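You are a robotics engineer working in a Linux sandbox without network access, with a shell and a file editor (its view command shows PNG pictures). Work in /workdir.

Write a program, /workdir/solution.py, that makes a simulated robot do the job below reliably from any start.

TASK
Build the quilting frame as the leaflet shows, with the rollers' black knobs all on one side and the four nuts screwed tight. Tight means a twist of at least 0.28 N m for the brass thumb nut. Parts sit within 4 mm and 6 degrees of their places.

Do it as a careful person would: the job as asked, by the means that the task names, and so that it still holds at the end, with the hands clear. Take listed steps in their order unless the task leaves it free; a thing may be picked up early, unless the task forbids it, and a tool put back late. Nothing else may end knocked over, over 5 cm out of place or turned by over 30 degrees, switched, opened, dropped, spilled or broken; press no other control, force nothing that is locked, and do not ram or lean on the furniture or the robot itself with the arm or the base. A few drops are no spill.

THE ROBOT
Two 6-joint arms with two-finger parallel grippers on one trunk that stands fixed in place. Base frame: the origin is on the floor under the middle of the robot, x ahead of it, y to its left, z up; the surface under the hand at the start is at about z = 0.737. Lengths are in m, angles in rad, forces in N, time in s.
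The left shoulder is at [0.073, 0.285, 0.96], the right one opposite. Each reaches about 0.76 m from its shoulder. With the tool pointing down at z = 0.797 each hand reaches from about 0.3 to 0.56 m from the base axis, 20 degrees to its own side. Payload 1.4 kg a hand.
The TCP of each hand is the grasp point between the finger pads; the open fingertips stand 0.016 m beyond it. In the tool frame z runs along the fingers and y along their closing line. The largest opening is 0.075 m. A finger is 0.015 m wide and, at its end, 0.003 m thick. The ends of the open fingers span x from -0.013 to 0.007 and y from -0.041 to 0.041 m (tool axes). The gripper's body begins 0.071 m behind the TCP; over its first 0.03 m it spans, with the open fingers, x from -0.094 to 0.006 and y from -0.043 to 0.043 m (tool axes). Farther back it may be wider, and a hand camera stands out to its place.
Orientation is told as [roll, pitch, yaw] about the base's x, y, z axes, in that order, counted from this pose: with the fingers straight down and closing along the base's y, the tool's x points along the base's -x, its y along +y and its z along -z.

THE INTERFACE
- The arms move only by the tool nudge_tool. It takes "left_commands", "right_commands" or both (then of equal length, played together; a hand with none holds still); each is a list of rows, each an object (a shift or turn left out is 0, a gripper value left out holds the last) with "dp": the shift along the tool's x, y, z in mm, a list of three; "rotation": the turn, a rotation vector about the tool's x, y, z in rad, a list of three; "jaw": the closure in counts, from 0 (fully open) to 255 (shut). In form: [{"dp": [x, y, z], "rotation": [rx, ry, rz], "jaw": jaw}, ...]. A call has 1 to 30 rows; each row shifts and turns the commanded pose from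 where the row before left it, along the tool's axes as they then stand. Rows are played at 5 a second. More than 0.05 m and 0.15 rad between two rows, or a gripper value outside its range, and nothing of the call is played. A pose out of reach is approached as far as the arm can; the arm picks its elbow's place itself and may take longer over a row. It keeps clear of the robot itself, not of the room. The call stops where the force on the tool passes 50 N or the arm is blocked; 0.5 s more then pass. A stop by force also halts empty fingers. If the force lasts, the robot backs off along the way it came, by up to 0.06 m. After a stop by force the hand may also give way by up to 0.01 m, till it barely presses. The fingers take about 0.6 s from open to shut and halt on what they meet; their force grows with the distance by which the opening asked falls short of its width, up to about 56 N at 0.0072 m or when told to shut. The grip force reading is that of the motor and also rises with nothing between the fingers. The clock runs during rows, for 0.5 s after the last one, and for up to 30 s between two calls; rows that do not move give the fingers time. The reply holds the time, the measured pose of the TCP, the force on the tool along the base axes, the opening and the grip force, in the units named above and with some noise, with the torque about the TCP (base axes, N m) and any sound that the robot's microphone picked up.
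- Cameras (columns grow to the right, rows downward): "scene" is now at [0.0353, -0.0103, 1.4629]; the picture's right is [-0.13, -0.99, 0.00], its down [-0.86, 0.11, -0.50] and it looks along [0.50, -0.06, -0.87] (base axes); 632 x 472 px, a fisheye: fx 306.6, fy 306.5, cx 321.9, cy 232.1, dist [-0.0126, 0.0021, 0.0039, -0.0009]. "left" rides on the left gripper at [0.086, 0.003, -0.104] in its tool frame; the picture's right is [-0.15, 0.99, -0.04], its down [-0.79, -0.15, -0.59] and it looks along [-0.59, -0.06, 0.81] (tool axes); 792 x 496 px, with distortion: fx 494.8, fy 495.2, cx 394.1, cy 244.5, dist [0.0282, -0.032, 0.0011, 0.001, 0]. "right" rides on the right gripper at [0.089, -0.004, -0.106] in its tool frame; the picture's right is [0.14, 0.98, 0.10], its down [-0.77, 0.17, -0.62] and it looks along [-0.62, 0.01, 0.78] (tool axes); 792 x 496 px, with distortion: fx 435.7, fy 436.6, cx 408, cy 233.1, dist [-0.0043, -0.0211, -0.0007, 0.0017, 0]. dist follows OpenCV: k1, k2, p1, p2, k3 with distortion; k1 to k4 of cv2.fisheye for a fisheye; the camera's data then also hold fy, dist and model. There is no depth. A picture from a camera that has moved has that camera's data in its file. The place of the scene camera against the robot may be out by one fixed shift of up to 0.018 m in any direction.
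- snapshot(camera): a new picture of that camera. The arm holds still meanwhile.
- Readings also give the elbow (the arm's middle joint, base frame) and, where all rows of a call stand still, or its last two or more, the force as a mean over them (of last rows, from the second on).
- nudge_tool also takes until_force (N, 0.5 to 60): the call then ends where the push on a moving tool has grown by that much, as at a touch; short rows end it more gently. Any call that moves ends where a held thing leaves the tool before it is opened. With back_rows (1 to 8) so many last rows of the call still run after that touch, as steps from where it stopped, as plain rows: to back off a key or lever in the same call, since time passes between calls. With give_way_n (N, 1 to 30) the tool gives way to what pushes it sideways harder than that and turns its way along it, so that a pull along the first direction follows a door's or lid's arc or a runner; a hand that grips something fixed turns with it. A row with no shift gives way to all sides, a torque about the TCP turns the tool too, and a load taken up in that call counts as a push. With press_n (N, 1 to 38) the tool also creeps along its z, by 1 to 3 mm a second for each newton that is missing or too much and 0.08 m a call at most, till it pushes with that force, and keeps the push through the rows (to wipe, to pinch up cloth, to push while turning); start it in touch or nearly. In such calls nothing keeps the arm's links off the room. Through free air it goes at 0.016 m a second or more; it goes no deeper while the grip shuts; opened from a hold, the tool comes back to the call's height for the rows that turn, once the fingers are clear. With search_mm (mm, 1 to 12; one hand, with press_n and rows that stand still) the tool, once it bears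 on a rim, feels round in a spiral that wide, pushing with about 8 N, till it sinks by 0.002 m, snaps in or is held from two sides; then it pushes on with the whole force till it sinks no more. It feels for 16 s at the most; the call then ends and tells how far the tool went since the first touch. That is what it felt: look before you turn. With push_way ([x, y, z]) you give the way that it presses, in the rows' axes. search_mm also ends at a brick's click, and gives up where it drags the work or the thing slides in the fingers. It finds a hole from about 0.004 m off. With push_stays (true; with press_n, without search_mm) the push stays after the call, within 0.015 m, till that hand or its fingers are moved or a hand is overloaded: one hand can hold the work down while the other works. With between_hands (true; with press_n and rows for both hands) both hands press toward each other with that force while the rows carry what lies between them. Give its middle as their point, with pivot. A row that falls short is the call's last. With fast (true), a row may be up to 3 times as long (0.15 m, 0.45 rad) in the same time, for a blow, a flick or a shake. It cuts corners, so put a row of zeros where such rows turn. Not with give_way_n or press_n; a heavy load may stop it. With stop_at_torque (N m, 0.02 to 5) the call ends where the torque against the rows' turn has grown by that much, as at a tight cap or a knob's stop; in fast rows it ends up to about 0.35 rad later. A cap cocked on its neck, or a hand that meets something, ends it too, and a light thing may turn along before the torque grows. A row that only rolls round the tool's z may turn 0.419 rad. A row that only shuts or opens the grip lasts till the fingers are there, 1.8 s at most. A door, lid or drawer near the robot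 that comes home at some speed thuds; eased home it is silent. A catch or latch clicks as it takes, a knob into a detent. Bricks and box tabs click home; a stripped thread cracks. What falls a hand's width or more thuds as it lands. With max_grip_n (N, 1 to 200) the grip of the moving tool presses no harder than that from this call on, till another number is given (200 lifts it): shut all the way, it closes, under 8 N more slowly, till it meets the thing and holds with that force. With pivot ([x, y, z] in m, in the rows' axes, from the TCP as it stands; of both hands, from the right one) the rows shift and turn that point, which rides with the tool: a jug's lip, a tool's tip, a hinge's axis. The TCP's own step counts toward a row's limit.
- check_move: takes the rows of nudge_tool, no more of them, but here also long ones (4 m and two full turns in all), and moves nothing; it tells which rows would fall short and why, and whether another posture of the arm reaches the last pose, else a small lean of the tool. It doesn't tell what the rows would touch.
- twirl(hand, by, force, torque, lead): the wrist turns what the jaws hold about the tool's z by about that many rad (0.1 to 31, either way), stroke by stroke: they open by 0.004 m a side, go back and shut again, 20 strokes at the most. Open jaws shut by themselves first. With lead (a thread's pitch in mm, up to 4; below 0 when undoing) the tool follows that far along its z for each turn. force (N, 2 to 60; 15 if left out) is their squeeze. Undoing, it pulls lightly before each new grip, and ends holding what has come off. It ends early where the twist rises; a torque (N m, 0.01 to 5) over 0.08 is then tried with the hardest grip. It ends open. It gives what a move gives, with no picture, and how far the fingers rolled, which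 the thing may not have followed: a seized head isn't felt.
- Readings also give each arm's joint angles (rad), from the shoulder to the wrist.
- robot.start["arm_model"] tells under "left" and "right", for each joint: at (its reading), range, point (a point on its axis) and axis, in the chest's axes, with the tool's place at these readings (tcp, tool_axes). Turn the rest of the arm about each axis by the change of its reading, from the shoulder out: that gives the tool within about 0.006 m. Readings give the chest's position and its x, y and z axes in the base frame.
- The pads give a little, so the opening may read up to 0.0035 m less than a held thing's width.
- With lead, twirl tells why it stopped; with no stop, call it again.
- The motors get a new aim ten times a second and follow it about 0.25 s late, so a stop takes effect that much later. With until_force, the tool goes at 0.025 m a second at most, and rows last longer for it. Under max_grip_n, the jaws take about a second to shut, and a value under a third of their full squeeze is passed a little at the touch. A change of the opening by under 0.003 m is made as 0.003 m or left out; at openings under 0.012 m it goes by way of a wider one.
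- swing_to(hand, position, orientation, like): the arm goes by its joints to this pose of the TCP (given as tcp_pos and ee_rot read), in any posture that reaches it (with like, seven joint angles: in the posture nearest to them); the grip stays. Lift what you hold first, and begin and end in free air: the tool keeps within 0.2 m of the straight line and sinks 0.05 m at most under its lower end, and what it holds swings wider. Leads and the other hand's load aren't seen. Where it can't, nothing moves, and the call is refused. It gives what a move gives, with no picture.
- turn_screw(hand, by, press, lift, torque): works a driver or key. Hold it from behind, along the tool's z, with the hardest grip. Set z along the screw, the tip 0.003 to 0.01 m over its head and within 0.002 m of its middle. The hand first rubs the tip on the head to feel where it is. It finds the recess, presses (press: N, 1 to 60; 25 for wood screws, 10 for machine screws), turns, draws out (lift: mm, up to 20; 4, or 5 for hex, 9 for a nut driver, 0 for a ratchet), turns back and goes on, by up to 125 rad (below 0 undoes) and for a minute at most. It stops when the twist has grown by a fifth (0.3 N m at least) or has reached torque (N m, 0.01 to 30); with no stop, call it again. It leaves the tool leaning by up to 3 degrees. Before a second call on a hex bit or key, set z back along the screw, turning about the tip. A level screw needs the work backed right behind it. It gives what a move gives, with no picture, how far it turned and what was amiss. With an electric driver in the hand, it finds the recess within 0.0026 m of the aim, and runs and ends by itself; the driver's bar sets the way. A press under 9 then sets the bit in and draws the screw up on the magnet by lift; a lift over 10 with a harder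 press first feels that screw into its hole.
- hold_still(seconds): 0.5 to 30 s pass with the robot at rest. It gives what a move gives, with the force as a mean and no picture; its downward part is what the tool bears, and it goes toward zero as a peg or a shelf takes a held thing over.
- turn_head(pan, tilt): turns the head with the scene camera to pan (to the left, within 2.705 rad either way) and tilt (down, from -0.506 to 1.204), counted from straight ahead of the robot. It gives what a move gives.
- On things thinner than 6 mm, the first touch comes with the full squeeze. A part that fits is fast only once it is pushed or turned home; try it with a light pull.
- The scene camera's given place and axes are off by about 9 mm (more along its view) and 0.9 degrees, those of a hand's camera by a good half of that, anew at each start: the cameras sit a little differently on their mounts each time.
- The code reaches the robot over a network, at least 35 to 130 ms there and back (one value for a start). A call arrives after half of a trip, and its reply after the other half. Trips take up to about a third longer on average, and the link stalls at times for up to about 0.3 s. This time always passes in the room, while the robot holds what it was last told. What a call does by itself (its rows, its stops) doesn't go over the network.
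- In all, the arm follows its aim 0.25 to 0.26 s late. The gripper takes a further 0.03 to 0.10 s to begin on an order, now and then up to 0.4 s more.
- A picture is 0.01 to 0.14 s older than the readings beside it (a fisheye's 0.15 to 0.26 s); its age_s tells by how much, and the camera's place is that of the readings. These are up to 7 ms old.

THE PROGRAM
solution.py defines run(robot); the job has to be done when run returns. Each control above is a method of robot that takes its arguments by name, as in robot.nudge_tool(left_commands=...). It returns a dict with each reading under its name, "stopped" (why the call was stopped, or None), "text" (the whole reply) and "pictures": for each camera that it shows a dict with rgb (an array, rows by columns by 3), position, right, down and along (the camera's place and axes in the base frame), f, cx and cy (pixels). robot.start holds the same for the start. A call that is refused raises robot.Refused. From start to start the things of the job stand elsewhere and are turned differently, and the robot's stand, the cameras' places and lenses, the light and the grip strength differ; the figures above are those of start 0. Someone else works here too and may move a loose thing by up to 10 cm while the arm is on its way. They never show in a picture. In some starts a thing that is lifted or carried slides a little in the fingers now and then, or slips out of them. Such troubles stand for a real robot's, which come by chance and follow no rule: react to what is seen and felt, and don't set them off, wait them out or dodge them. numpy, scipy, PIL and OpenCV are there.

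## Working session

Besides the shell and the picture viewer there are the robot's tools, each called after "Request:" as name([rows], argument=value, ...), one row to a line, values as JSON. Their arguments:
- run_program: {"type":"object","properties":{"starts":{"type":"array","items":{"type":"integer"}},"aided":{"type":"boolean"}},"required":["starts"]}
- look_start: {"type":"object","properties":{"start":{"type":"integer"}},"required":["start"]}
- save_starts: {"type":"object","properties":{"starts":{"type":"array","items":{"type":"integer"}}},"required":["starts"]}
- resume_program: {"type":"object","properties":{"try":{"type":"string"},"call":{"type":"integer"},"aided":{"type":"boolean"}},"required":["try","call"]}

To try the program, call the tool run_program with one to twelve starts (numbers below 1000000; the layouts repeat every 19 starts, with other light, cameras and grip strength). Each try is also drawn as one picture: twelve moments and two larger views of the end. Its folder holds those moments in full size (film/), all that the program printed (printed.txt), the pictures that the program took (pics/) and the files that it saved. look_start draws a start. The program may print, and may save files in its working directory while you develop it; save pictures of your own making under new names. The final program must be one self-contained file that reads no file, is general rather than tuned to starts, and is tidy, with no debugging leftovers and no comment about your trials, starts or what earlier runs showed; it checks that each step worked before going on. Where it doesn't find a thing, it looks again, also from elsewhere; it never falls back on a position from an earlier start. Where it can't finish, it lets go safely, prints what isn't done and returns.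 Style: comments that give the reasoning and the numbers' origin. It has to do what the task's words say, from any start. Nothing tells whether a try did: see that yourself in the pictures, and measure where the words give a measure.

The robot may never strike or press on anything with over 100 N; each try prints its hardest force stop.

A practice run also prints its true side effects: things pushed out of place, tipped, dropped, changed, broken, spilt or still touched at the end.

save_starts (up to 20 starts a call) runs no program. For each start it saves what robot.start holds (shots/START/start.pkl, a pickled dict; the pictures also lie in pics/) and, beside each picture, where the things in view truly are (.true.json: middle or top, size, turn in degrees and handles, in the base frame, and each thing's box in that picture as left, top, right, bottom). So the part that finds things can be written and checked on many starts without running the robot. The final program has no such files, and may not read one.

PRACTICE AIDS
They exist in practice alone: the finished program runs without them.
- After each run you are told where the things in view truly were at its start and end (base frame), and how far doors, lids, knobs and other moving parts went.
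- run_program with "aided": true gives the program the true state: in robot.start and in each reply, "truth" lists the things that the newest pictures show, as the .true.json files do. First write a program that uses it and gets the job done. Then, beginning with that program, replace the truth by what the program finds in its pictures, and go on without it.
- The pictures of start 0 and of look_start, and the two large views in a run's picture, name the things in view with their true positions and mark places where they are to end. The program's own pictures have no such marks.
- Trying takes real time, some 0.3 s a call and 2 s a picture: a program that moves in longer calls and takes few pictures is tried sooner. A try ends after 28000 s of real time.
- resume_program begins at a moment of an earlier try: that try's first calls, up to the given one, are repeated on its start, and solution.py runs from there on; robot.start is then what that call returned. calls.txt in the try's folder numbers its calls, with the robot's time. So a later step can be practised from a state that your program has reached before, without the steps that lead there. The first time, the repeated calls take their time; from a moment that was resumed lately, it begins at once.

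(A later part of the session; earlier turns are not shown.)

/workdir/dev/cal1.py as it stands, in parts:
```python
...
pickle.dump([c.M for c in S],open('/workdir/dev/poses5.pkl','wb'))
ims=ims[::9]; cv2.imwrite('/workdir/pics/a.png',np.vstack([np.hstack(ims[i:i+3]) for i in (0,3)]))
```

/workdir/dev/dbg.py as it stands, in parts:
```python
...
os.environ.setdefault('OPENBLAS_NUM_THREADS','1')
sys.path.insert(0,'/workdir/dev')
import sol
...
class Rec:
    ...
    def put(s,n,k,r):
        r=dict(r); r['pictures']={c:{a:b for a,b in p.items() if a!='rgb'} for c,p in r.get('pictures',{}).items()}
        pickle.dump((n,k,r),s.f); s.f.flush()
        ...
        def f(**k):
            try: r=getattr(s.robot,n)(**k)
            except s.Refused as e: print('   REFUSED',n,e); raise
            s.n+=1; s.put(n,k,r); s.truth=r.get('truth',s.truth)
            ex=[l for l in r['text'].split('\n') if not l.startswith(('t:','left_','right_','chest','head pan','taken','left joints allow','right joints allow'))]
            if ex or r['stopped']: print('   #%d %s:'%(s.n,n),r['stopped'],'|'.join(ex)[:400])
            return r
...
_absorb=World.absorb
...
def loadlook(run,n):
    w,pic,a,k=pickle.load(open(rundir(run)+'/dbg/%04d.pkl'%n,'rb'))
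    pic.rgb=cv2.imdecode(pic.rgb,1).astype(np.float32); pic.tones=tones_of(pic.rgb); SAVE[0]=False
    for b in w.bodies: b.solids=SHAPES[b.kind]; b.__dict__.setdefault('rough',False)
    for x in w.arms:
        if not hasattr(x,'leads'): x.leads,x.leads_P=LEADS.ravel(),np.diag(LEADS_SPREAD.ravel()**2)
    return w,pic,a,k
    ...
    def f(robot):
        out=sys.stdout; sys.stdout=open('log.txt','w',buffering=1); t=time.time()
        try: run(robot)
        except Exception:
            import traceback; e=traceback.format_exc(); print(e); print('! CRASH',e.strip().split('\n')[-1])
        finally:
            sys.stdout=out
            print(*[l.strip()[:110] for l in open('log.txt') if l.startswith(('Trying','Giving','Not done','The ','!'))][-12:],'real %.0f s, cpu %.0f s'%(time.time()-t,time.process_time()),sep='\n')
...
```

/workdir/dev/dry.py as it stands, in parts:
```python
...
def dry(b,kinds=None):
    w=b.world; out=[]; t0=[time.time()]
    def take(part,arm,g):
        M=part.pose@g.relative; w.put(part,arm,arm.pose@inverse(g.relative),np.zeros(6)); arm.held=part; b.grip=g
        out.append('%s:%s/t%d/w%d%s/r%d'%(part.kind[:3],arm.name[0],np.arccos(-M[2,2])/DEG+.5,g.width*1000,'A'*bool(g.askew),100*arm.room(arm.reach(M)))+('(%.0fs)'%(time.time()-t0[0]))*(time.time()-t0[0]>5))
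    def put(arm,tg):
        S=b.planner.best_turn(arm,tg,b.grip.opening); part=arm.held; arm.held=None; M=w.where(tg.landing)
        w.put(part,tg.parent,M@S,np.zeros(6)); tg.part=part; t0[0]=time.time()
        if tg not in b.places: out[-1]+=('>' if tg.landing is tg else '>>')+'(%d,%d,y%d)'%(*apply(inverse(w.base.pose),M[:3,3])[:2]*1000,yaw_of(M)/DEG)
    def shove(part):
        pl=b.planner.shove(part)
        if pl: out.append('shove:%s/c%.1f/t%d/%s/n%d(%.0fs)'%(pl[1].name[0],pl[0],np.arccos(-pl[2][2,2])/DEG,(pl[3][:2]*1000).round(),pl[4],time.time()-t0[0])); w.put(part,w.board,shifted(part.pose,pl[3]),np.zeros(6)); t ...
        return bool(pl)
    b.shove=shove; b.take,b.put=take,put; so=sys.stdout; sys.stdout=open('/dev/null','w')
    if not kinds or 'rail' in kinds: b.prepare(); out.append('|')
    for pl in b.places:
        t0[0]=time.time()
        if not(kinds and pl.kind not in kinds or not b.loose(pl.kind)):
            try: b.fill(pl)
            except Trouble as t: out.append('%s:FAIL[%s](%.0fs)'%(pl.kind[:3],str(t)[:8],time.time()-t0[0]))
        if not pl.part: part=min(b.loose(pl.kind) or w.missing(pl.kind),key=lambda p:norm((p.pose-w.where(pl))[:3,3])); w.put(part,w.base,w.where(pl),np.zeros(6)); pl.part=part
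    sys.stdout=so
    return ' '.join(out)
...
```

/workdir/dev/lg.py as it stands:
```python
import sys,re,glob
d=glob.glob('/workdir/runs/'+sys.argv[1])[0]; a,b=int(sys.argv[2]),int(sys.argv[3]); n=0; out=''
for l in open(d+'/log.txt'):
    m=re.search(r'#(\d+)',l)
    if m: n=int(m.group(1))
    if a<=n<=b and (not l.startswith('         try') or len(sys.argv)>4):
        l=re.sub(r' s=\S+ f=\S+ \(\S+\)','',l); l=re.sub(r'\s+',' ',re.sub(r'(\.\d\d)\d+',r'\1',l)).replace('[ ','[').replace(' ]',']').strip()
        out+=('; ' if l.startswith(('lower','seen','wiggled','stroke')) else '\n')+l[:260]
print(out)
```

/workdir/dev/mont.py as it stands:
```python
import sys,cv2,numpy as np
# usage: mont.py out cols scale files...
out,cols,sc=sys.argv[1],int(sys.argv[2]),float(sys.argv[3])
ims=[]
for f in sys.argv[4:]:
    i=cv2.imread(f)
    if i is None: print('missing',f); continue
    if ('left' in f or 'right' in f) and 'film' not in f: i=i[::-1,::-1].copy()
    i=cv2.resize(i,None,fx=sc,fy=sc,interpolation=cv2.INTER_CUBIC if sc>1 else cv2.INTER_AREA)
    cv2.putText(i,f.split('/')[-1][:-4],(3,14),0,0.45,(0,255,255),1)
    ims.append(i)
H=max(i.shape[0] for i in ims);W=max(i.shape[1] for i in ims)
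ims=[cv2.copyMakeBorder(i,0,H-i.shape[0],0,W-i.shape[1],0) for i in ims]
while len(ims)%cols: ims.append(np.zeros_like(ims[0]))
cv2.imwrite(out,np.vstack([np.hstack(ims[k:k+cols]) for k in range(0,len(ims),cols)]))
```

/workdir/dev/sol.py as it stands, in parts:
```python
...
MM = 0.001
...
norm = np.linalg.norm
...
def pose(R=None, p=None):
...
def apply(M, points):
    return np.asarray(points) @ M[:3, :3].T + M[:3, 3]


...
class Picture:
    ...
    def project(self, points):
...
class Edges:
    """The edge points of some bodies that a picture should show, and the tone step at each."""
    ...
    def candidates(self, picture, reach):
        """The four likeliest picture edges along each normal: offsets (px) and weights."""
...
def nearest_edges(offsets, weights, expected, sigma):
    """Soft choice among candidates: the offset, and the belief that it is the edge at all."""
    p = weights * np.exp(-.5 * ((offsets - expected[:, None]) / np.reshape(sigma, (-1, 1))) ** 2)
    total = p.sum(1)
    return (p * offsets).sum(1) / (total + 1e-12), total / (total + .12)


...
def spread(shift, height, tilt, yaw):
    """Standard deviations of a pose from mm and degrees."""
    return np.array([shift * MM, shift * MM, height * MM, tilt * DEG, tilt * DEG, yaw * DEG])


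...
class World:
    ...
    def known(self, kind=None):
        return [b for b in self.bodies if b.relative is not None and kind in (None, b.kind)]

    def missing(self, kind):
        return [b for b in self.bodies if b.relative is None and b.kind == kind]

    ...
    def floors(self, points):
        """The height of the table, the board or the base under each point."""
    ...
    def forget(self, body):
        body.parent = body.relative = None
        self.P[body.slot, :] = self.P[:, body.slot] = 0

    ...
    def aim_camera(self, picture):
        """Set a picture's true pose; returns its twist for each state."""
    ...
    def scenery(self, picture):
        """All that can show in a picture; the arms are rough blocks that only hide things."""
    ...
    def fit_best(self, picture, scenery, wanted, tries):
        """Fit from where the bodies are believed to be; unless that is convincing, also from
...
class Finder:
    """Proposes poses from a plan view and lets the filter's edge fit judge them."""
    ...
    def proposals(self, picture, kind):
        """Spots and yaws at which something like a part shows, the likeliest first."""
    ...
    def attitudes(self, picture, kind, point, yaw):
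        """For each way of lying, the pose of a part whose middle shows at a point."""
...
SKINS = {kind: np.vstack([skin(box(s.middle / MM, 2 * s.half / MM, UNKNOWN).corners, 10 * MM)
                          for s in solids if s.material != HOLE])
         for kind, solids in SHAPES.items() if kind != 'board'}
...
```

Request:
run_program(starts=[61,118,62,65,96,73], aided=true)

```text
start 61: the program ran to its end; ended at 152 s after 45 calls; force stops 0; side effects: none; picture: runs/028_start61/film.png
truly, at the start (base frame, m): frame leg middle [0.473, -0.389, 0.819], turned 95.0 degrees; frame leg middle [0.539, -0.383, 0.819], turned 95.0 degrees; frame leg middle [0.604, -0.378, 0.819], turned 95.0 degrees; notched rail middle [0.527, 0.178, 0.764], turned -165.0 degrees; notched rail middle [0.711, -0.038, 0.755], turned -84.0 degrees; quilt roller middle [0.511, 0.357, 0.77], turned 5.0 degrees; quilt roller middle [0.516, 0.301, 0.77], turned 5.0 degrees; quilt roller middle [0.52, 0.245, 0.77], turned 5.0 degrees; keeper bar middle [0.451, -0.298, 0.758], turned 174.0 degrees; keeper bar middle [0.625, -0.319, 0.758], turned 14.0 degrees; brass thumb nut middle [0.444, 0.072, 0.759], turned -146.0 degrees; brass thumb nut middle [0.437, -0.005, 0.759], turned 36.0 degrees; brass thumb nut middle [0.448, -0.049, 0.759], turned 68.0 degrees; brass thumb nut middle [0.453, -0.086, 0.759], turned -52.0 degrees; project board middle [0.541, -0.012, 0.759], turned -85.0 degrees; frame base middle [0.574, -0.01, 0.762], turned -85.0 degrees
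truly, at the end (base frame, m): frame leg middle [0.473, -0.389, 0.819], turned 95.0 degrees; frame leg middle [0.539, -0.383, 0.819], turned 95.0 degrees; frame leg middle [0.604, -0.378, 0.819], turned 95.0 degrees; frame leg middle [0.669, -0.373, 0.819], turned 95.0 degrees; notched rail middle [0.527, 0.178, 0.764], turned -165.0 degrees; notched rail middle [0.723, -0.13, 0.755], turned -83.0 degrees; quilt roller middle [0.511, 0.357, 0.77], turned 5.0 degrees; quilt roller middle [0.516, 0.301, 0.77], turned 5.0 degrees; quilt roller middle [0.52, 0.245, 0.77], turned 5.0 degrees; keeper bar middle [0.451, -0.298, 0.758], turned 174.0 degrees; keeper bar middle [0.625, -0.319, 0.758], turned 14.0 degrees; brass thumb nut middle [0.444, 0.072, 0.759], turned -146.0 degrees; brass thumb nut middle [0.437, -0.005, 0.759], turned 36.0 degrees; brass thumb nut middle [0.448, -0.049, 0.759], turned 68.0 degrees; brass thumb nut middle [0.453, -0.086, 0.759], turned -52.0 degrees
! rails [(array([530.2, 178.5, 762.5]), np.float64(1.0))]
real 151 s, cpu 40 s

start 118: the program ran to its end; ended at 131 s after 37 calls; force stops 0; side effects: none; picture: runs/028_start118/film.png
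truly, at the start (base frame, m): frame leg middle [0.473, -0.389, 0.819], turned 95.0 degrees; frame leg middle [0.539, -0.383, 0.819], turned 95.0 degrees; frame leg middle [0.604, -0.378, 0.819], turned 95.0 degrees; frame leg middle [0.669, -0.373, 0.819], turned 95.0 degrees; notched rail middle [0.527, 0.178, 0.764], turned -165.0 degrees; notched rail middle [0.717, -0.037, 0.753], turned -86.0 degrees; quilt roller middle [0.511, 0.357, 0.77], turned 5.0 degrees; quilt roller middle [0.516, 0.301, 0.77], turned 5.0 degrees; quilt roller middle [0.52, 0.245, 0.77], turned 5.0 degrees; keeper bar middle [0.451, -0.298, 0.758], turned 174.0 degrees; keeper bar middle [0.625, -0.319, 0.758], turned 14.0 degrees; brass thumb nut middle [0.444, 0.072, 0.759], turned -146.0 degrees; brass thumb nut middle [0.437, -0.005, 0.759], turned 36.0 degrees; brass thumb nut middle [0.448, -0.049, 0.759], turned 68.0 degrees; brass thumb nut middle [0.453, -0.086, 0.759], turned -52.0 degrees
truly, at the end (base frame, m): frame leg middle [0.473, -0.389, 0.819], turned 95.0 degrees; frame leg middle [0.539, -0.383, 0.819], turned 95.0 degrees; frame leg middle [0.604, -0.378, 0.819], turned 95.0 degrees; frame leg middle [0.669, -0.373, 0.819], turned 95.0 degrees; notched rail middle [0.527, 0.178, 0.764], turned -165.0 degrees; notched rail middle [0.727, -0.161, 0.753], turned -84.0 degrees; quilt roller middle [0.511, 0.357, 0.77], turned 5.0 degrees; quilt roller middle [0.516, 0.301, 0.77], turned 5.0 degrees; quilt roller middle [0.52, 0.245, 0.77], turned 5.0 degrees; keeper bar middle [0.451, -0.298, 0.758], turned 174.0 degrees; keeper bar middle [0.625, -0.319, 0.758], turned 14.0 degrees; brass thumb nut middle [0.444, 0.072, 0.759], turned -146.0 degrees; brass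 thumb nut middle [0.437, -0.005, 0.759], turned 36.0 degrees; brass thumb nut middle [0.448, -0.049, 0.759], turned 68.0 degrees; brass thumb nut middle [0.453, -0.086, 0.759], turned -52.0 degrees
! rails [(array([ 713.3, -164.8,  745.4]), np.float64(-1.0)), (array([529.7, 177.3, 762.3]), np.float64(1.0))]
real 149 s, cpu 48 s

start 62: the program ran to its end; ended at 88 s after 29 calls; force stops 0; side effects: none; picture: runs/028_start62/film.png
truly, at the start (base frame, m): frame leg middle [0.391, -0.415, 0.824], turned -91.0 degrees; frame leg middle [0.459, -0.42, 0.824], turned 85.0 degrees; frame leg middle [0.526, -0.426, 0.824], turned 85.0 degrees; frame leg middle [0.593, -0.431, 0.824], turned 85.0 degrees; notched rail middle [0.339, 0.043, 0.756], turned 92.0 degrees; notched rail middle [0.446, -0.225, 0.768], turned -16.0 degrees; quilt roller middle [0.554, 0.337, 0.773], turned -5.0 degrees; quilt roller middle [0.55, 0.28, 0.773], turned -5.0 degrees; quilt roller middle [0.545, 0.222, 0.773], turned -5.0 degrees; keeper bar middle [0.503, -0.325, 0.762], turned 0.0 degrees; keeper bar middle [0.509, -0.377, 0.762], turned -173.0 degrees; brass thumb nut middle [0.427, 0.095, 0.763], turned -129.0 degrees; brass thumb nut middle [0.425, -0.019, 0.763], turned -15.0 degrees; brass thumb nut middle [0.407, -0.096, 0.763], turned 125.0 degrees; brass thumb nut middle [0.393, -0.147, 0.763], turned -16.0 degrees
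truly, at the end (base frame, m): frame leg middle [0.391, -0.415, 0.824], turned -91.0 degrees; frame leg middle [0.459, -0.42, 0.824], turned 85.0 degrees; frame leg middle [0.526, -0.426, 0.824], turned 85.0 degrees; frame leg middle [0.593, -0.431, 0.824], turned 85.0 degrees; notched rail middle [0.339, 0.043, 0.756], turned 92.0 degrees; notched rail middle [0.446, -0.225, 0.768], turned -16.0 degrees; quilt roller middle [0.554, 0.337, 0.773], turned -5.0 degrees; quilt roller middle [0.55, 0.28, 0.773], turned -5.0 degrees; quilt roller middle [0.545, 0.222, 0.773], turned -5.0 degrees; keeper bar middle [0.503, -0.325, 0.762], turned 0.0 degrees; keeper bar middle [0.509, -0.377, 0.762], turned -173.0 degrees; brass thumb nut middle [0.427, 0.095, 0.763], turned -129.0 degrees; brass thumb nut middle [0.425, -0.019, 0.763], turned -15.0 degrees; brass thumb nut middle [0.407, -0.096, 0.763], turned 125.0 degrees; brass thumb nut middle [0.393, -0.147, 0.763], turned -16.0 degrees
! rails [(array([ 449.7, -220.2,  770.5]), np.float64(1.0))]
real 89 s, cpu 24 s

start 65: the program ran to its end; ended at 135 s after 48 calls; force stops 0; side effects: none; picture: runs/028_start65/film.png
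truly, at the start (base frame, m): frame leg middle [0.391, -0.404, 0.824], turned 88.0 degrees; frame leg middle [0.459, -0.406, 0.824], turned 88.0 degrees; frame leg middle [0.527, -0.408, 0.824], turned 88.0 degrees; frame leg middle [0.595, -0.41, 0.824], turned 88.0 degrees; notched rail middle [0.518, 0.173, 0.767], turned 175.0 degrees; notched rail middle [0.534, -0.477, 0.755], turned -11.0 degrees; quilt roller middle [0.513, 0.36, 0.773], turned -2.0 degrees; quilt roller middle [0.512, 0.302, 0.773], turned -2.0 degrees; quilt roller middle [0.51, 0.244, 0.773], turned -2.0 degrees; keeper bar middle [0.507, -0.294, 0.761], turned 152.0 degrees; keeper bar middle [0.443, -0.337, 0.761], turned -12.0 degrees; brass thumb nut middle [0.387, 0.093, 0.762], turned 82.0 degrees; brass thumb nut middle [0.383, -0.015, 0.762], turned -26.0 degrees; brass thumb nut middle [0.381, -0.068, 0.762], turned -170.0 degrees; brass thumb nut middle [0.397, -0.132, 0.762], turned -85.0 degrees
truly, at the end (base frame, m): frame leg middle [0.391, -0.404, 0.824], turned 88.0 degrees; frame leg middle [0.459, -0.406, 0.824], turned 88.0 degrees; frame leg middle [0.527, -0.408, 0.824], turned 88.0 degrees; frame leg middle [0.595, -0.41, 0.824], turned 88.0 degrees; notched rail middle [0.518, 0.173, 0.767], turned 175.0 degrees; notched rail middle [0.473, -0.211, 0.767], turned -2.0 degrees; quilt roller middle [0.513, 0.36, 0.773], turned -2.0 degrees; quilt roller middle [0.512, 0.302, 0.773], turned -2.0 degrees; quilt roller middle [0.51, 0.244, 0.773], turned -2.0 degrees; keeper bar middle [0.507, -0.294, 0.761], turned 152.0 degrees; keeper bar middle [0.443, -0.337, 0.761], turned -12.0 degrees; brass thumb nut middle [0.387, 0.093, 0.762], turned 82.0 degrees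; brass thumb nut middle [0.383, -0.015, 0.762], turned -26.0 degrees; brass thumb nut middle [0.381, -0.068, 0.762], turned -170.0 degrees; brass thumb nut middle [0.397, -0.132, 0.762], turned -85.0 degrees
! rails [(array([ 474. , -212.3,  766.3]), np.float64(1.0)), (array([523.7, 171.7, 766. ]), np.float64(1.0))]
real 152 s, cpu 42 s

start 96: the program ran to its end; ended at 131 s after 48 calls; force stops 0; side effects: none; picture: runs/028_start96/film.png
truly, at the start (base frame, m): frame leg middle [0.441, -0.342, 0.809], turned -87.0 degrees; frame leg middle [0.509, -0.341, 0.809], turned 91.0 degrees; frame leg middle [0.578, -0.34, 0.809], turned 91.0 degrees; frame leg middle [0.646, -0.339, 0.809], turned 91.0 degrees; notched rail middle [0.477, 0.266, 0.752], turned 170.0 degrees; notched rail middle [0.722, -0.29, 0.742], turned 90.0 degrees; quilt roller middle [0.534, 0.434, 0.757], turned 1.0 degrees; quilt roller middle [0.534, 0.375, 0.757], turned 1.0 degrees; quilt roller middle [0.535, 0.316, 0.757], turned 1.0 degrees; keeper bar middle [0.448, -0.197, 0.746], turned 174.0 degrees; keeper bar middle [0.496, -0.295, 0.746], turned 176.0 degrees; brass thumb nut middle [0.422, 0.128, 0.747], turned 94.0 degrees; brass thumb nut middle [0.402, 0.09, 0.747], turned -103.0 degrees; brass thumb nut middle [0.428, -0.026, 0.747], turned -177.0 degrees; brass thumb nut middle [0.401, -0.063, 0.747], turned -74.0 degrees
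truly, at the end (base frame, m): frame leg middle [0.441, -0.342, 0.809], turned -87.0 degrees; frame leg middle [0.509, -0.341, 0.809], turned 91.0 degrees; frame leg middle [0.578, -0.34, 0.809], turned 91.0 degrees; frame leg middle [0.646, -0.339, 0.809], turned 91.0 degrees; notched rail middle [0.477, 0.266, 0.752], turned 170.0 degrees; notched rail middle [0.491, -0.246, 0.752], turned -179.0 degrees; quilt roller middle [0.534, 0.434, 0.757], turned 1.0 degrees; quilt roller middle [0.534, 0.375, 0.757], turned 1.0 degrees; quilt roller middle [0.535, 0.316, 0.757], turned 1.0 degrees; keeper bar middle [0.448, -0.197, 0.746], turned 174.0 degrees; keeper bar middle [0.496, -0.295, 0.746], turned 176.0 degrees; brass thumb nut middle [0.422, 0.128, 0.747], turned 94.0 degrees; brass thumb nut middle [0.402, 0.09, 0.747], turned -103.0 degrees; brass thumb nut middle [0.428, -0.026, 0.747], turned -177.0 degrees; brass thumb nut middle [0.401, -0.063, 0.747], turned -74.0 degrees
! rails [(array([473.4, 262.9, 750.3]), np.float64(1.0)), (array([ 484.2, -248.3,  749.8]), np.float64(1.0))]
real 130 s, cpu 27 s

start 73: the program ran to its end; ended at 519 s after 135 calls; force stops 0; side effects: none; picture: runs/028_start73/film.png
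truly, at the start (base frame, m): frame leg middle [0.305, -0.287, 0.824], turned 92.0 degrees; frame leg middle [0.374, -0.285, 0.824], turned 177.0 degrees; frame leg middle [0.443, -0.283, 0.824], turned 92.0 degrees; frame leg middle [0.512, -0.281, 0.824], turned -86.0 degrees; notched rail middle [0.406, 0.311, 0.766], turned -7.0 degrees; notched rail middle [0.224, 0.063, 0.762], turned 104.0 degrees; quilt roller middle [0.387, 0.494, 0.772], turned 2.0 degrees; quilt roller middle [0.389, 0.435, 0.772], turned 2.0 degrees; quilt roller middle [0.391, 0.376, 0.772], turned 2.0 degrees; keeper bar middle [0.288, -0.138, 0.76], turned 87.0 degrees; keeper bar middle [0.466, -0.191, 0.76], turned 31.0 degrees; brass thumb nut middle [0.28, 0.215, 0.761], turned 86.0 degrees; brass thumb nut middle [0.296, 0.133, 0.761], turned -63.0 degrees; brass thumb nut middle [0.294, 0.079, 0.761], turned 80.0 degrees; brass thumb nut middle [0.288, -0.021, 0.761], turned -90.0 degrees; frame base middle [0.432, 0.105, 0.764], turned -88.0 degrees
truly, at the end (base frame, m): frame leg middle [0.305, -0.287, 0.824], turned 92.0 degrees; frame leg middle [0.374, -0.285, 0.824], turned 177.0 degrees; frame leg middle [0.443, -0.283, 0.824], turned 92.0 degrees; frame leg middle [0.512, -0.281, 0.824], turned -86.0 degrees; notched rail middle [0.406, 0.311, 0.766], turned -7.0 degrees; notched rail middle [0.224, 0.063, 0.762], turned 104.0 degrees; quilt roller middle [0.389, 0.435, 0.772], turned 2.0 degrees; quilt roller middle [0.391, 0.376, 0.772], turned 2.0 degrees; keeper bar middle [0.288, -0.138, 0.76], turned 87.0 degrees; keeper bar middle [0.466, -0.191, 0.76], turned 31.0 degrees; brass thumb nut middle [0.28, 0.215, 0.761], turned 86.0 degrees; brass thumb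 nut middle [0.296, 0.133, 0.761], turned -63.0 degrees; brass thumb nut middle [0.294, 0.079, 0.761], turned 80.0 degrees; brass thumb nut middle [0.288, -0.021, 0.761], turned -90.0 degrees; project board middle [0.398, 0.104, 0.761], turned -88.0 degrees; frame base middle [0.432, 0.105, 0.764], turned -88.0 degrees
Trying again, as a rail is no longer where it was.
Trying again, as a rail is no longer where it was.
Trying again, as a rail is no longer where it was.
Trying again, as a rail is no longer where it was.
Trying again, as a rail is no longer where it was.
Trying again, as a rail is no longer where it was.
Trying again, as a rail is no longer where it was.
! CRASH sol.Trouble: a rail is no longer where it was
real 496 s, cpu 185 s
```

```bash
cd /workdir && for s in 61 118 62; do echo "== $s"; python3 dev/lg.py 028_start$s 0 999 all | grep -E "try rail|TAKE|look" | sed -E 's/ (cam [^ ]+ [^ ]+)//; s/try rail //; s/ (leg|rol|nut|kee|boa|bas)[0-9]+:[0-9./]+(\[[^]]*\])*//g' | cut -c1-100 | tr '\n' ';' | sed 's/look/\n/g'; echo; done; echo == 73;  python3 dev/lg.py 028_start73 0 45 all | grep -E "try rail|TAKE|look" | sed -E 's/ (cam [^ ]+ [^ ]+)//; s/try rail //; s/ (leg|rol|nut|kee|boa|bas)[0-9]+:[0-9./]+(\[[^]]*\])*//g' | cut -c1-100 | tr '\n' ';' | sed 's/look/\n/g'
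```

```text
== 61

 #6 right;
 #8 right;
 #11 left;
 #13 left;
 #15 scene;
 #17 right;[0.62, -0.32] 0.49 161 False 0.9;[0.62, -0.32] 0.35 109 False 7.6;[0.62, -0.32] 0.3 95 False 7.6;[0.62, -0.32] 0.49 130 False 0.9;[0.72, -0.04] 0.65 87 True 1.3;[0.72, -0.03] 0.22 70 True 7.6;[0.72, -0.03] 0.22 97 True 7.6;[0.72, -0.04] 0.49 66 True 1.4;
 #19 right rai6:0.40/11;[0.46, -0.3] 0.67 200 False 3.3;[0.46, -0.3] 0.54 117 False 4.1;[0.46, -0.3] 0.54 110 False 4.2;[0.46, -0.3] 0.78 100 False 3.9;
 #22 left;[0.54, 0.18] 0.87 178 True 0.8;[0.54, 0.18] 0.72 135 True 0.9;[0.54, 0.18] 0.58 137 True 0.9;[0.54, 0.18] 0.76 158 True 0.8;TAKE shove rail 4.78 right 55.63 [10.3 -99.5 0.] True;
 #27 right;
 #29 right;
 #37 right;[0.73, -0.13] 0.56 119 True 0.9;[0.73, -0.13] 0.2 101 True 7.6;[0.73, -0.13] 0.17 157 True 7.6;[0.73, -0.13] 0.24 138 True 7.6;
 #39 scene;
 #41 right;[0.73, -0.13] 0.59 118 True 0.9;[0.73, -0.13] 0.18 92 True 7.6;[0.73, -0.13] 0.16 157 True 7.6;[0.73, -0.13] 0.23 138 True 7.6;
 #44 left;[0.29, 0.41] 0.09 123 True 7.6;[0.29, 0.41] 0.13 66 True 7.6;[0.29, 0.41] 0.14 115 True 7.6;[0.29, 0.41] 0.09 139 True 7.6;[0.26, 0.46] 0.12 117 False 7.6;[0.26, 0.46] 0.18 70 False 7.6;[0.26, 0.46] 0.14 71 False 7.6;[0.26, 0.46] 0.05 77 False 7.6;
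== 118

 #5 right;
 #7 right;
 #10 left;
 #12 left;
 #14 scene;
 #16 right;[0.62, -0.32] 0.46 159 False 0.8;[0.62, -0.32] 0.2 113 False 7.6;[0.62, -0.32] 0.16 102 False 7.6;[0.62, -0.32] 0.44 132 False 7.6;[0.71, -0.05] 0.26 93 True 7.6;[0.71, -0.04] 0.7 78 True 1.3;[0.71, -0.04] 0.53 96 True 1.3;[0.71, -0.05] 0.47 41 True 1.5;[0.76, 0.14] 0.24 92 True 7.6;[0.76, 0.14] 0.23 104 False 7.6;[0.76, 0.14] 0.2 147 True 7.6;[0.76, 0.14] 0.17 102 True 7.6;[0.76, 0.12] 0.24 93 True 7.6;[0.76, 0.12] 0.19 105 True 7.6;[0.76, 0.12] 0.23 151 True 7.6;[0.76, 0.12] 0.14 98 True 7.6;
 #18 right rai6:0.56/10;[0.45, -0.3] 0.68 170 False 3.7;[0.45, -0.3] 0.46 96 False 4.2;[0.45, -0.3] 0.19 113 False 12.2;[0.45, -0.3] 0.87 74 False 5.9;[0.45, -0.06] 0.1 181 False 7.6;[0.45, -0.06] 0.06 170 False 7.6;[0.45, -0.06] 0.14 189 False 7.6;[0.45, -0.06] 0.05 159 False 7.6;[0.75, 0.19] 0.23 72 True 7.6;[0.75, 0.19] 0.13 79 True 7.6;[0.75, 0.19] 0.14 132 True 7.6;[0.75, 0.19] 0.52 80 False 2.0;
 #21 left;[0.53, 0.18] 0.86 178 True 0.8;[0.53, 0.18] 0.73 134 True 0.9;[0.53, 0.18] 0.59 135 True 0.9;[0.53, 0.18] 0.76 159 True 0.8;TAKE shove rail 7.63 right 55.63 [8.9 -139.7 0.] True;
 #26 right rai6:0.56/98;
 #28 right rai6:0.62/90;
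 #36 right;[0.72, -0.16] 0.17 69 True 12.2;[0.72, -0.16] 0.58 93 True 3.3;[0.72, -0.16] 0.13 60 True 12.2;[0.72, -0.16] 0.63 56 True 4.5;
== 62

 #6 right;
 #8 right;
 #11 left;
 #13 left;
 #15 scene;
 #17 right;[0.46, -0.22] 0.87 175 True 0.8;[0.46, -0.22] 0.7 141 True 0.8;[0.46, -0.22] 0.56 144 True 0.8;[0.46, -0.22] 0.78 153 True 0.8;[0.51, -0.32] 0.54 219 False 0.9;[0.51, -0.32] 0.32 130 False 7.6;[0.51, -0.32] 0.33 130 False 7.6;[0.51, -0.32] 0.6 126 False 0.9;[0.41, -0.08] 0.2 182 False 7.6;[0.41, -0.08] 0.19 166 False 7.6;[0.41, -0.08] 0.19 172 False 7.6;[0.41, -0.08] 0.22 154 False 7.6;[0.39, -0.15] 0.12 164 True 7.6;[0.4, -0.15] 0.11 147 True 7.6;[0.4, -0.15] 0.13 160 True 7.6;[0.39, -0.15] 0.11 143 True 7.6;
 #20 left;
 #22 left;[0.34, 0.05] 0.2 136 True 7.6;[0.34, 0.04] 0.5 85 True 0.8;[0.34, 0.04] 0.54 95 True 0.8;[0.34, 0.05] 0.21 126 True 7.6;
 #24 scene;
 #26 left;
 #28 left;[0.34, 0.05] 0.2 136 True 7.6;[0.34, 0.04] 0.49 84 True 0.8;[0.34, 0.04] 0.51 96 True 0.8;[0.34, 0.05] 0.22 128 True 7.6;
== 73

 #6 right;
 #8 right;
 #11 left;
 #13 left;
 #15 scene;
 #17 right;[0.47, -0.19] 0.17 151 True 7.6;[0.47, -0.19] 0.14 108 True 7.6;[0.47, -0.19] 0.23 109 True 7.6;[0.47, -0.19] 0.18 122 True 7.6;[0.62, 0.29] 0.19 65 True 7.6;[0.62, 0.3] 0.1 59 True 7.6;[0.62, 0.3] 0.15 85 True 7.6;[0.62, 0.29] 0.5 60 False 2.0;
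 #19 right;[0.29, -0.14] 0.13 174 False 7.6;[0.29, -0.14] 0.12 178 False 7.6;[0.29, -0.14] 0.12 198 False 7.6;[0.29, -0.14] 0.12 171 False 7.6;[0.4, 0.3] 0.81 134 True 1.3;[0.4, 0.3] 0.56 127 True 1.4;[0.4, 0.3] 0.1 154 True 7.6;[0.4, 0.3] 0.47 115 True 1.4;[0.3, -0.1] 0.11 190 False 7.6;[0.3, -0.1] 0.07 179 False 7.6;[0.3, -0.1] 0.13 199 False 7.6;[0.3, -0.1] 0.13 173 False 7.6;[0.23, 0.07] 0.76 147 True 2.6;[0.23, 0.07] 0.65 111 True 2.9;[0.23, 0.07] 0.48 160 True 3.1;[0.23, 0.07] 0.66 141 True 2.9;TAKE early 2.44 left 7.80 0.02;
 #23 left rai7:0.55/130[-0.7 -1.2 2.][-0.4 -0.8 -0.4];
 #25 left rai7:0.03/80;
 #28 scene;
 #29 scene;
 #32 left;[0.26, -0.01] 0.13 137 False 12.2;[0.26, -0.02] 0.15 109 False 12.2;[0.26, -0.02] 0.14 101 False 12.2;[0.26, -0.01] 0.06 63 False 12.2;
 #35 right;[0.23, 0.06] 0.78 120 True 2.8;[0.24, 0.06] 0.77 75 True 3.5;[0.24, 0.06] 0.52 100 True 3.4;[0.23, 0.06] 0.72 105 True 3.2;TAKE early 2.46 left 8.01 0.02;
 #40 left rai7:0.55/135[0.5 0.2 0.5][0.7 -2.8 -0.];
 #42 left rai7:0.00/36;
 #45 scene;
```

```bash
cd /workdir && cat > dev/crop.py <<'EOF'
import sys; sys.path.insert(0,'/workdir/dev')
from dbg import *
import dbg
def quiet(f,*a,**k):
    so=sys.stdout; sys.stdout=open('/dev/null','w')
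    try: return f(*a,**k)
    finally: sys.stdout=so
def crop(w,pic,b,W=790,H=230,dots=True):
    px=pic.project(apply(b.pose,SKINS[b.kind]*w.scale)); lo,hi=px.min(0),px.max(0); c=(lo+hi)/2; sc=min(W/(hi[0]-lo[0]+24),H/(hi[1]-lo[1]+16)); s=-sc if pic.arm else sc
    A=np.array([[s,0,W/2-s*c[0]],[0,s,H/2-s*c[1]]]); im=cv2.warpAffine(np.uint8(pic.rgb[...,::-1]),A,(W,H),flags=cv2.INTER_CUBIC)
    E=Edges(pic,w.scenery(pic),[b])
    if len(E.pixels) and dots:
        o,wt=E.candidates(pic,4); _,bel=nearest_edges(o,wt,0*o[:,0],1.2)
        for p,x,st in zip(E.pixels,bel,E.strength): cv2.circle(im,tuple(((A[:,:2]@p+A[:,2])*16).round().astype(int)),int(12+20*st),(0,255,0) if x>.4 else (0,0,255),-1,cv2.LINE_AA,4)
    return im
def fit_at(w,pic,kind,p,yaw,att):
    for b in w.known(kind):
        if norm(b.pose[:2,3]-p[:2])<.04: w.forget(b)
    F=Finder(w); b=w.missing(kind)[0]; sp=min(F.proposals(pic,kind),key=lambda s:norm(s[0][:2]-p[:2])); M=F.attitudes(pic,kind,*sp)[att]
    leans=np.ptp(w.floors(apply(M,SKINS[kind]*w.scale)))>MM
    w.put(b,w.board,M,spread(5,.5+3*leans,6*leans,2.5)); w.fit_best(pic,w.scenery(pic),[b],6); w.aim_camera(pic); return b
def load(run,n):
    w,pic,a,k=loadlook(run,n); dbg._absorb(w,pic,*a,**k); return w,pic
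def sheet(ims,cols=2):
    ims+=[0*ims[0]]*(-len(ims)%cols); cv2.imwrite('/workdir/pics/a.png',np.vstack([np.hstack(ims[i:i+cols]) for i in range(0,len(ims),cols)]))
EOF
cat > /tmp/t.py <<'EOF'
import sys; sys.path.insert(0,'/workdir/dev')
from crop import *
ims=[]
for run,n,p,att in (('028_start61',41,[.73,-.13],0),('028_start118',36,[.72,-.16],1),('028_start62',22,[.34,.04],2),('028_start62',22,[.34,.04],1)):
    w,pic=load(run,n); b=fit_at(w,pic,'rail',np.array(p),0,att); print(b.match,b.seen); ims.append(crop(w,pic,b))
for n in (23,25):
    w,pic=load('028_start73',n); ims.append(crop(w,pic,w.bodies[7]))
sheet(ims)
EOF
python3 /tmp/t.py; cp pics/a.png /tmp/a1.png; python3 dev/mont.py /tmp/a2.png 2 1 runs/028_start73/dbg/0023.jpg runs/028_start73/dbg/0025.jpg; python3 -c "
import cv2,numpy as np
a=cv2.imread('/tmp/a1.png')[:460]; b=cv2.imread('/tmp/a2.png')[:,:1580]; cv2.imwrite('/workdir/pics/a.png',np.vstack([a,b]))"
```

```text
0.6007224347127244 117.75
0.5839661890570315 96.85000000000001
0.551245509358668 95.39999999999999
0.5068558312809169 84.94999999999999
```

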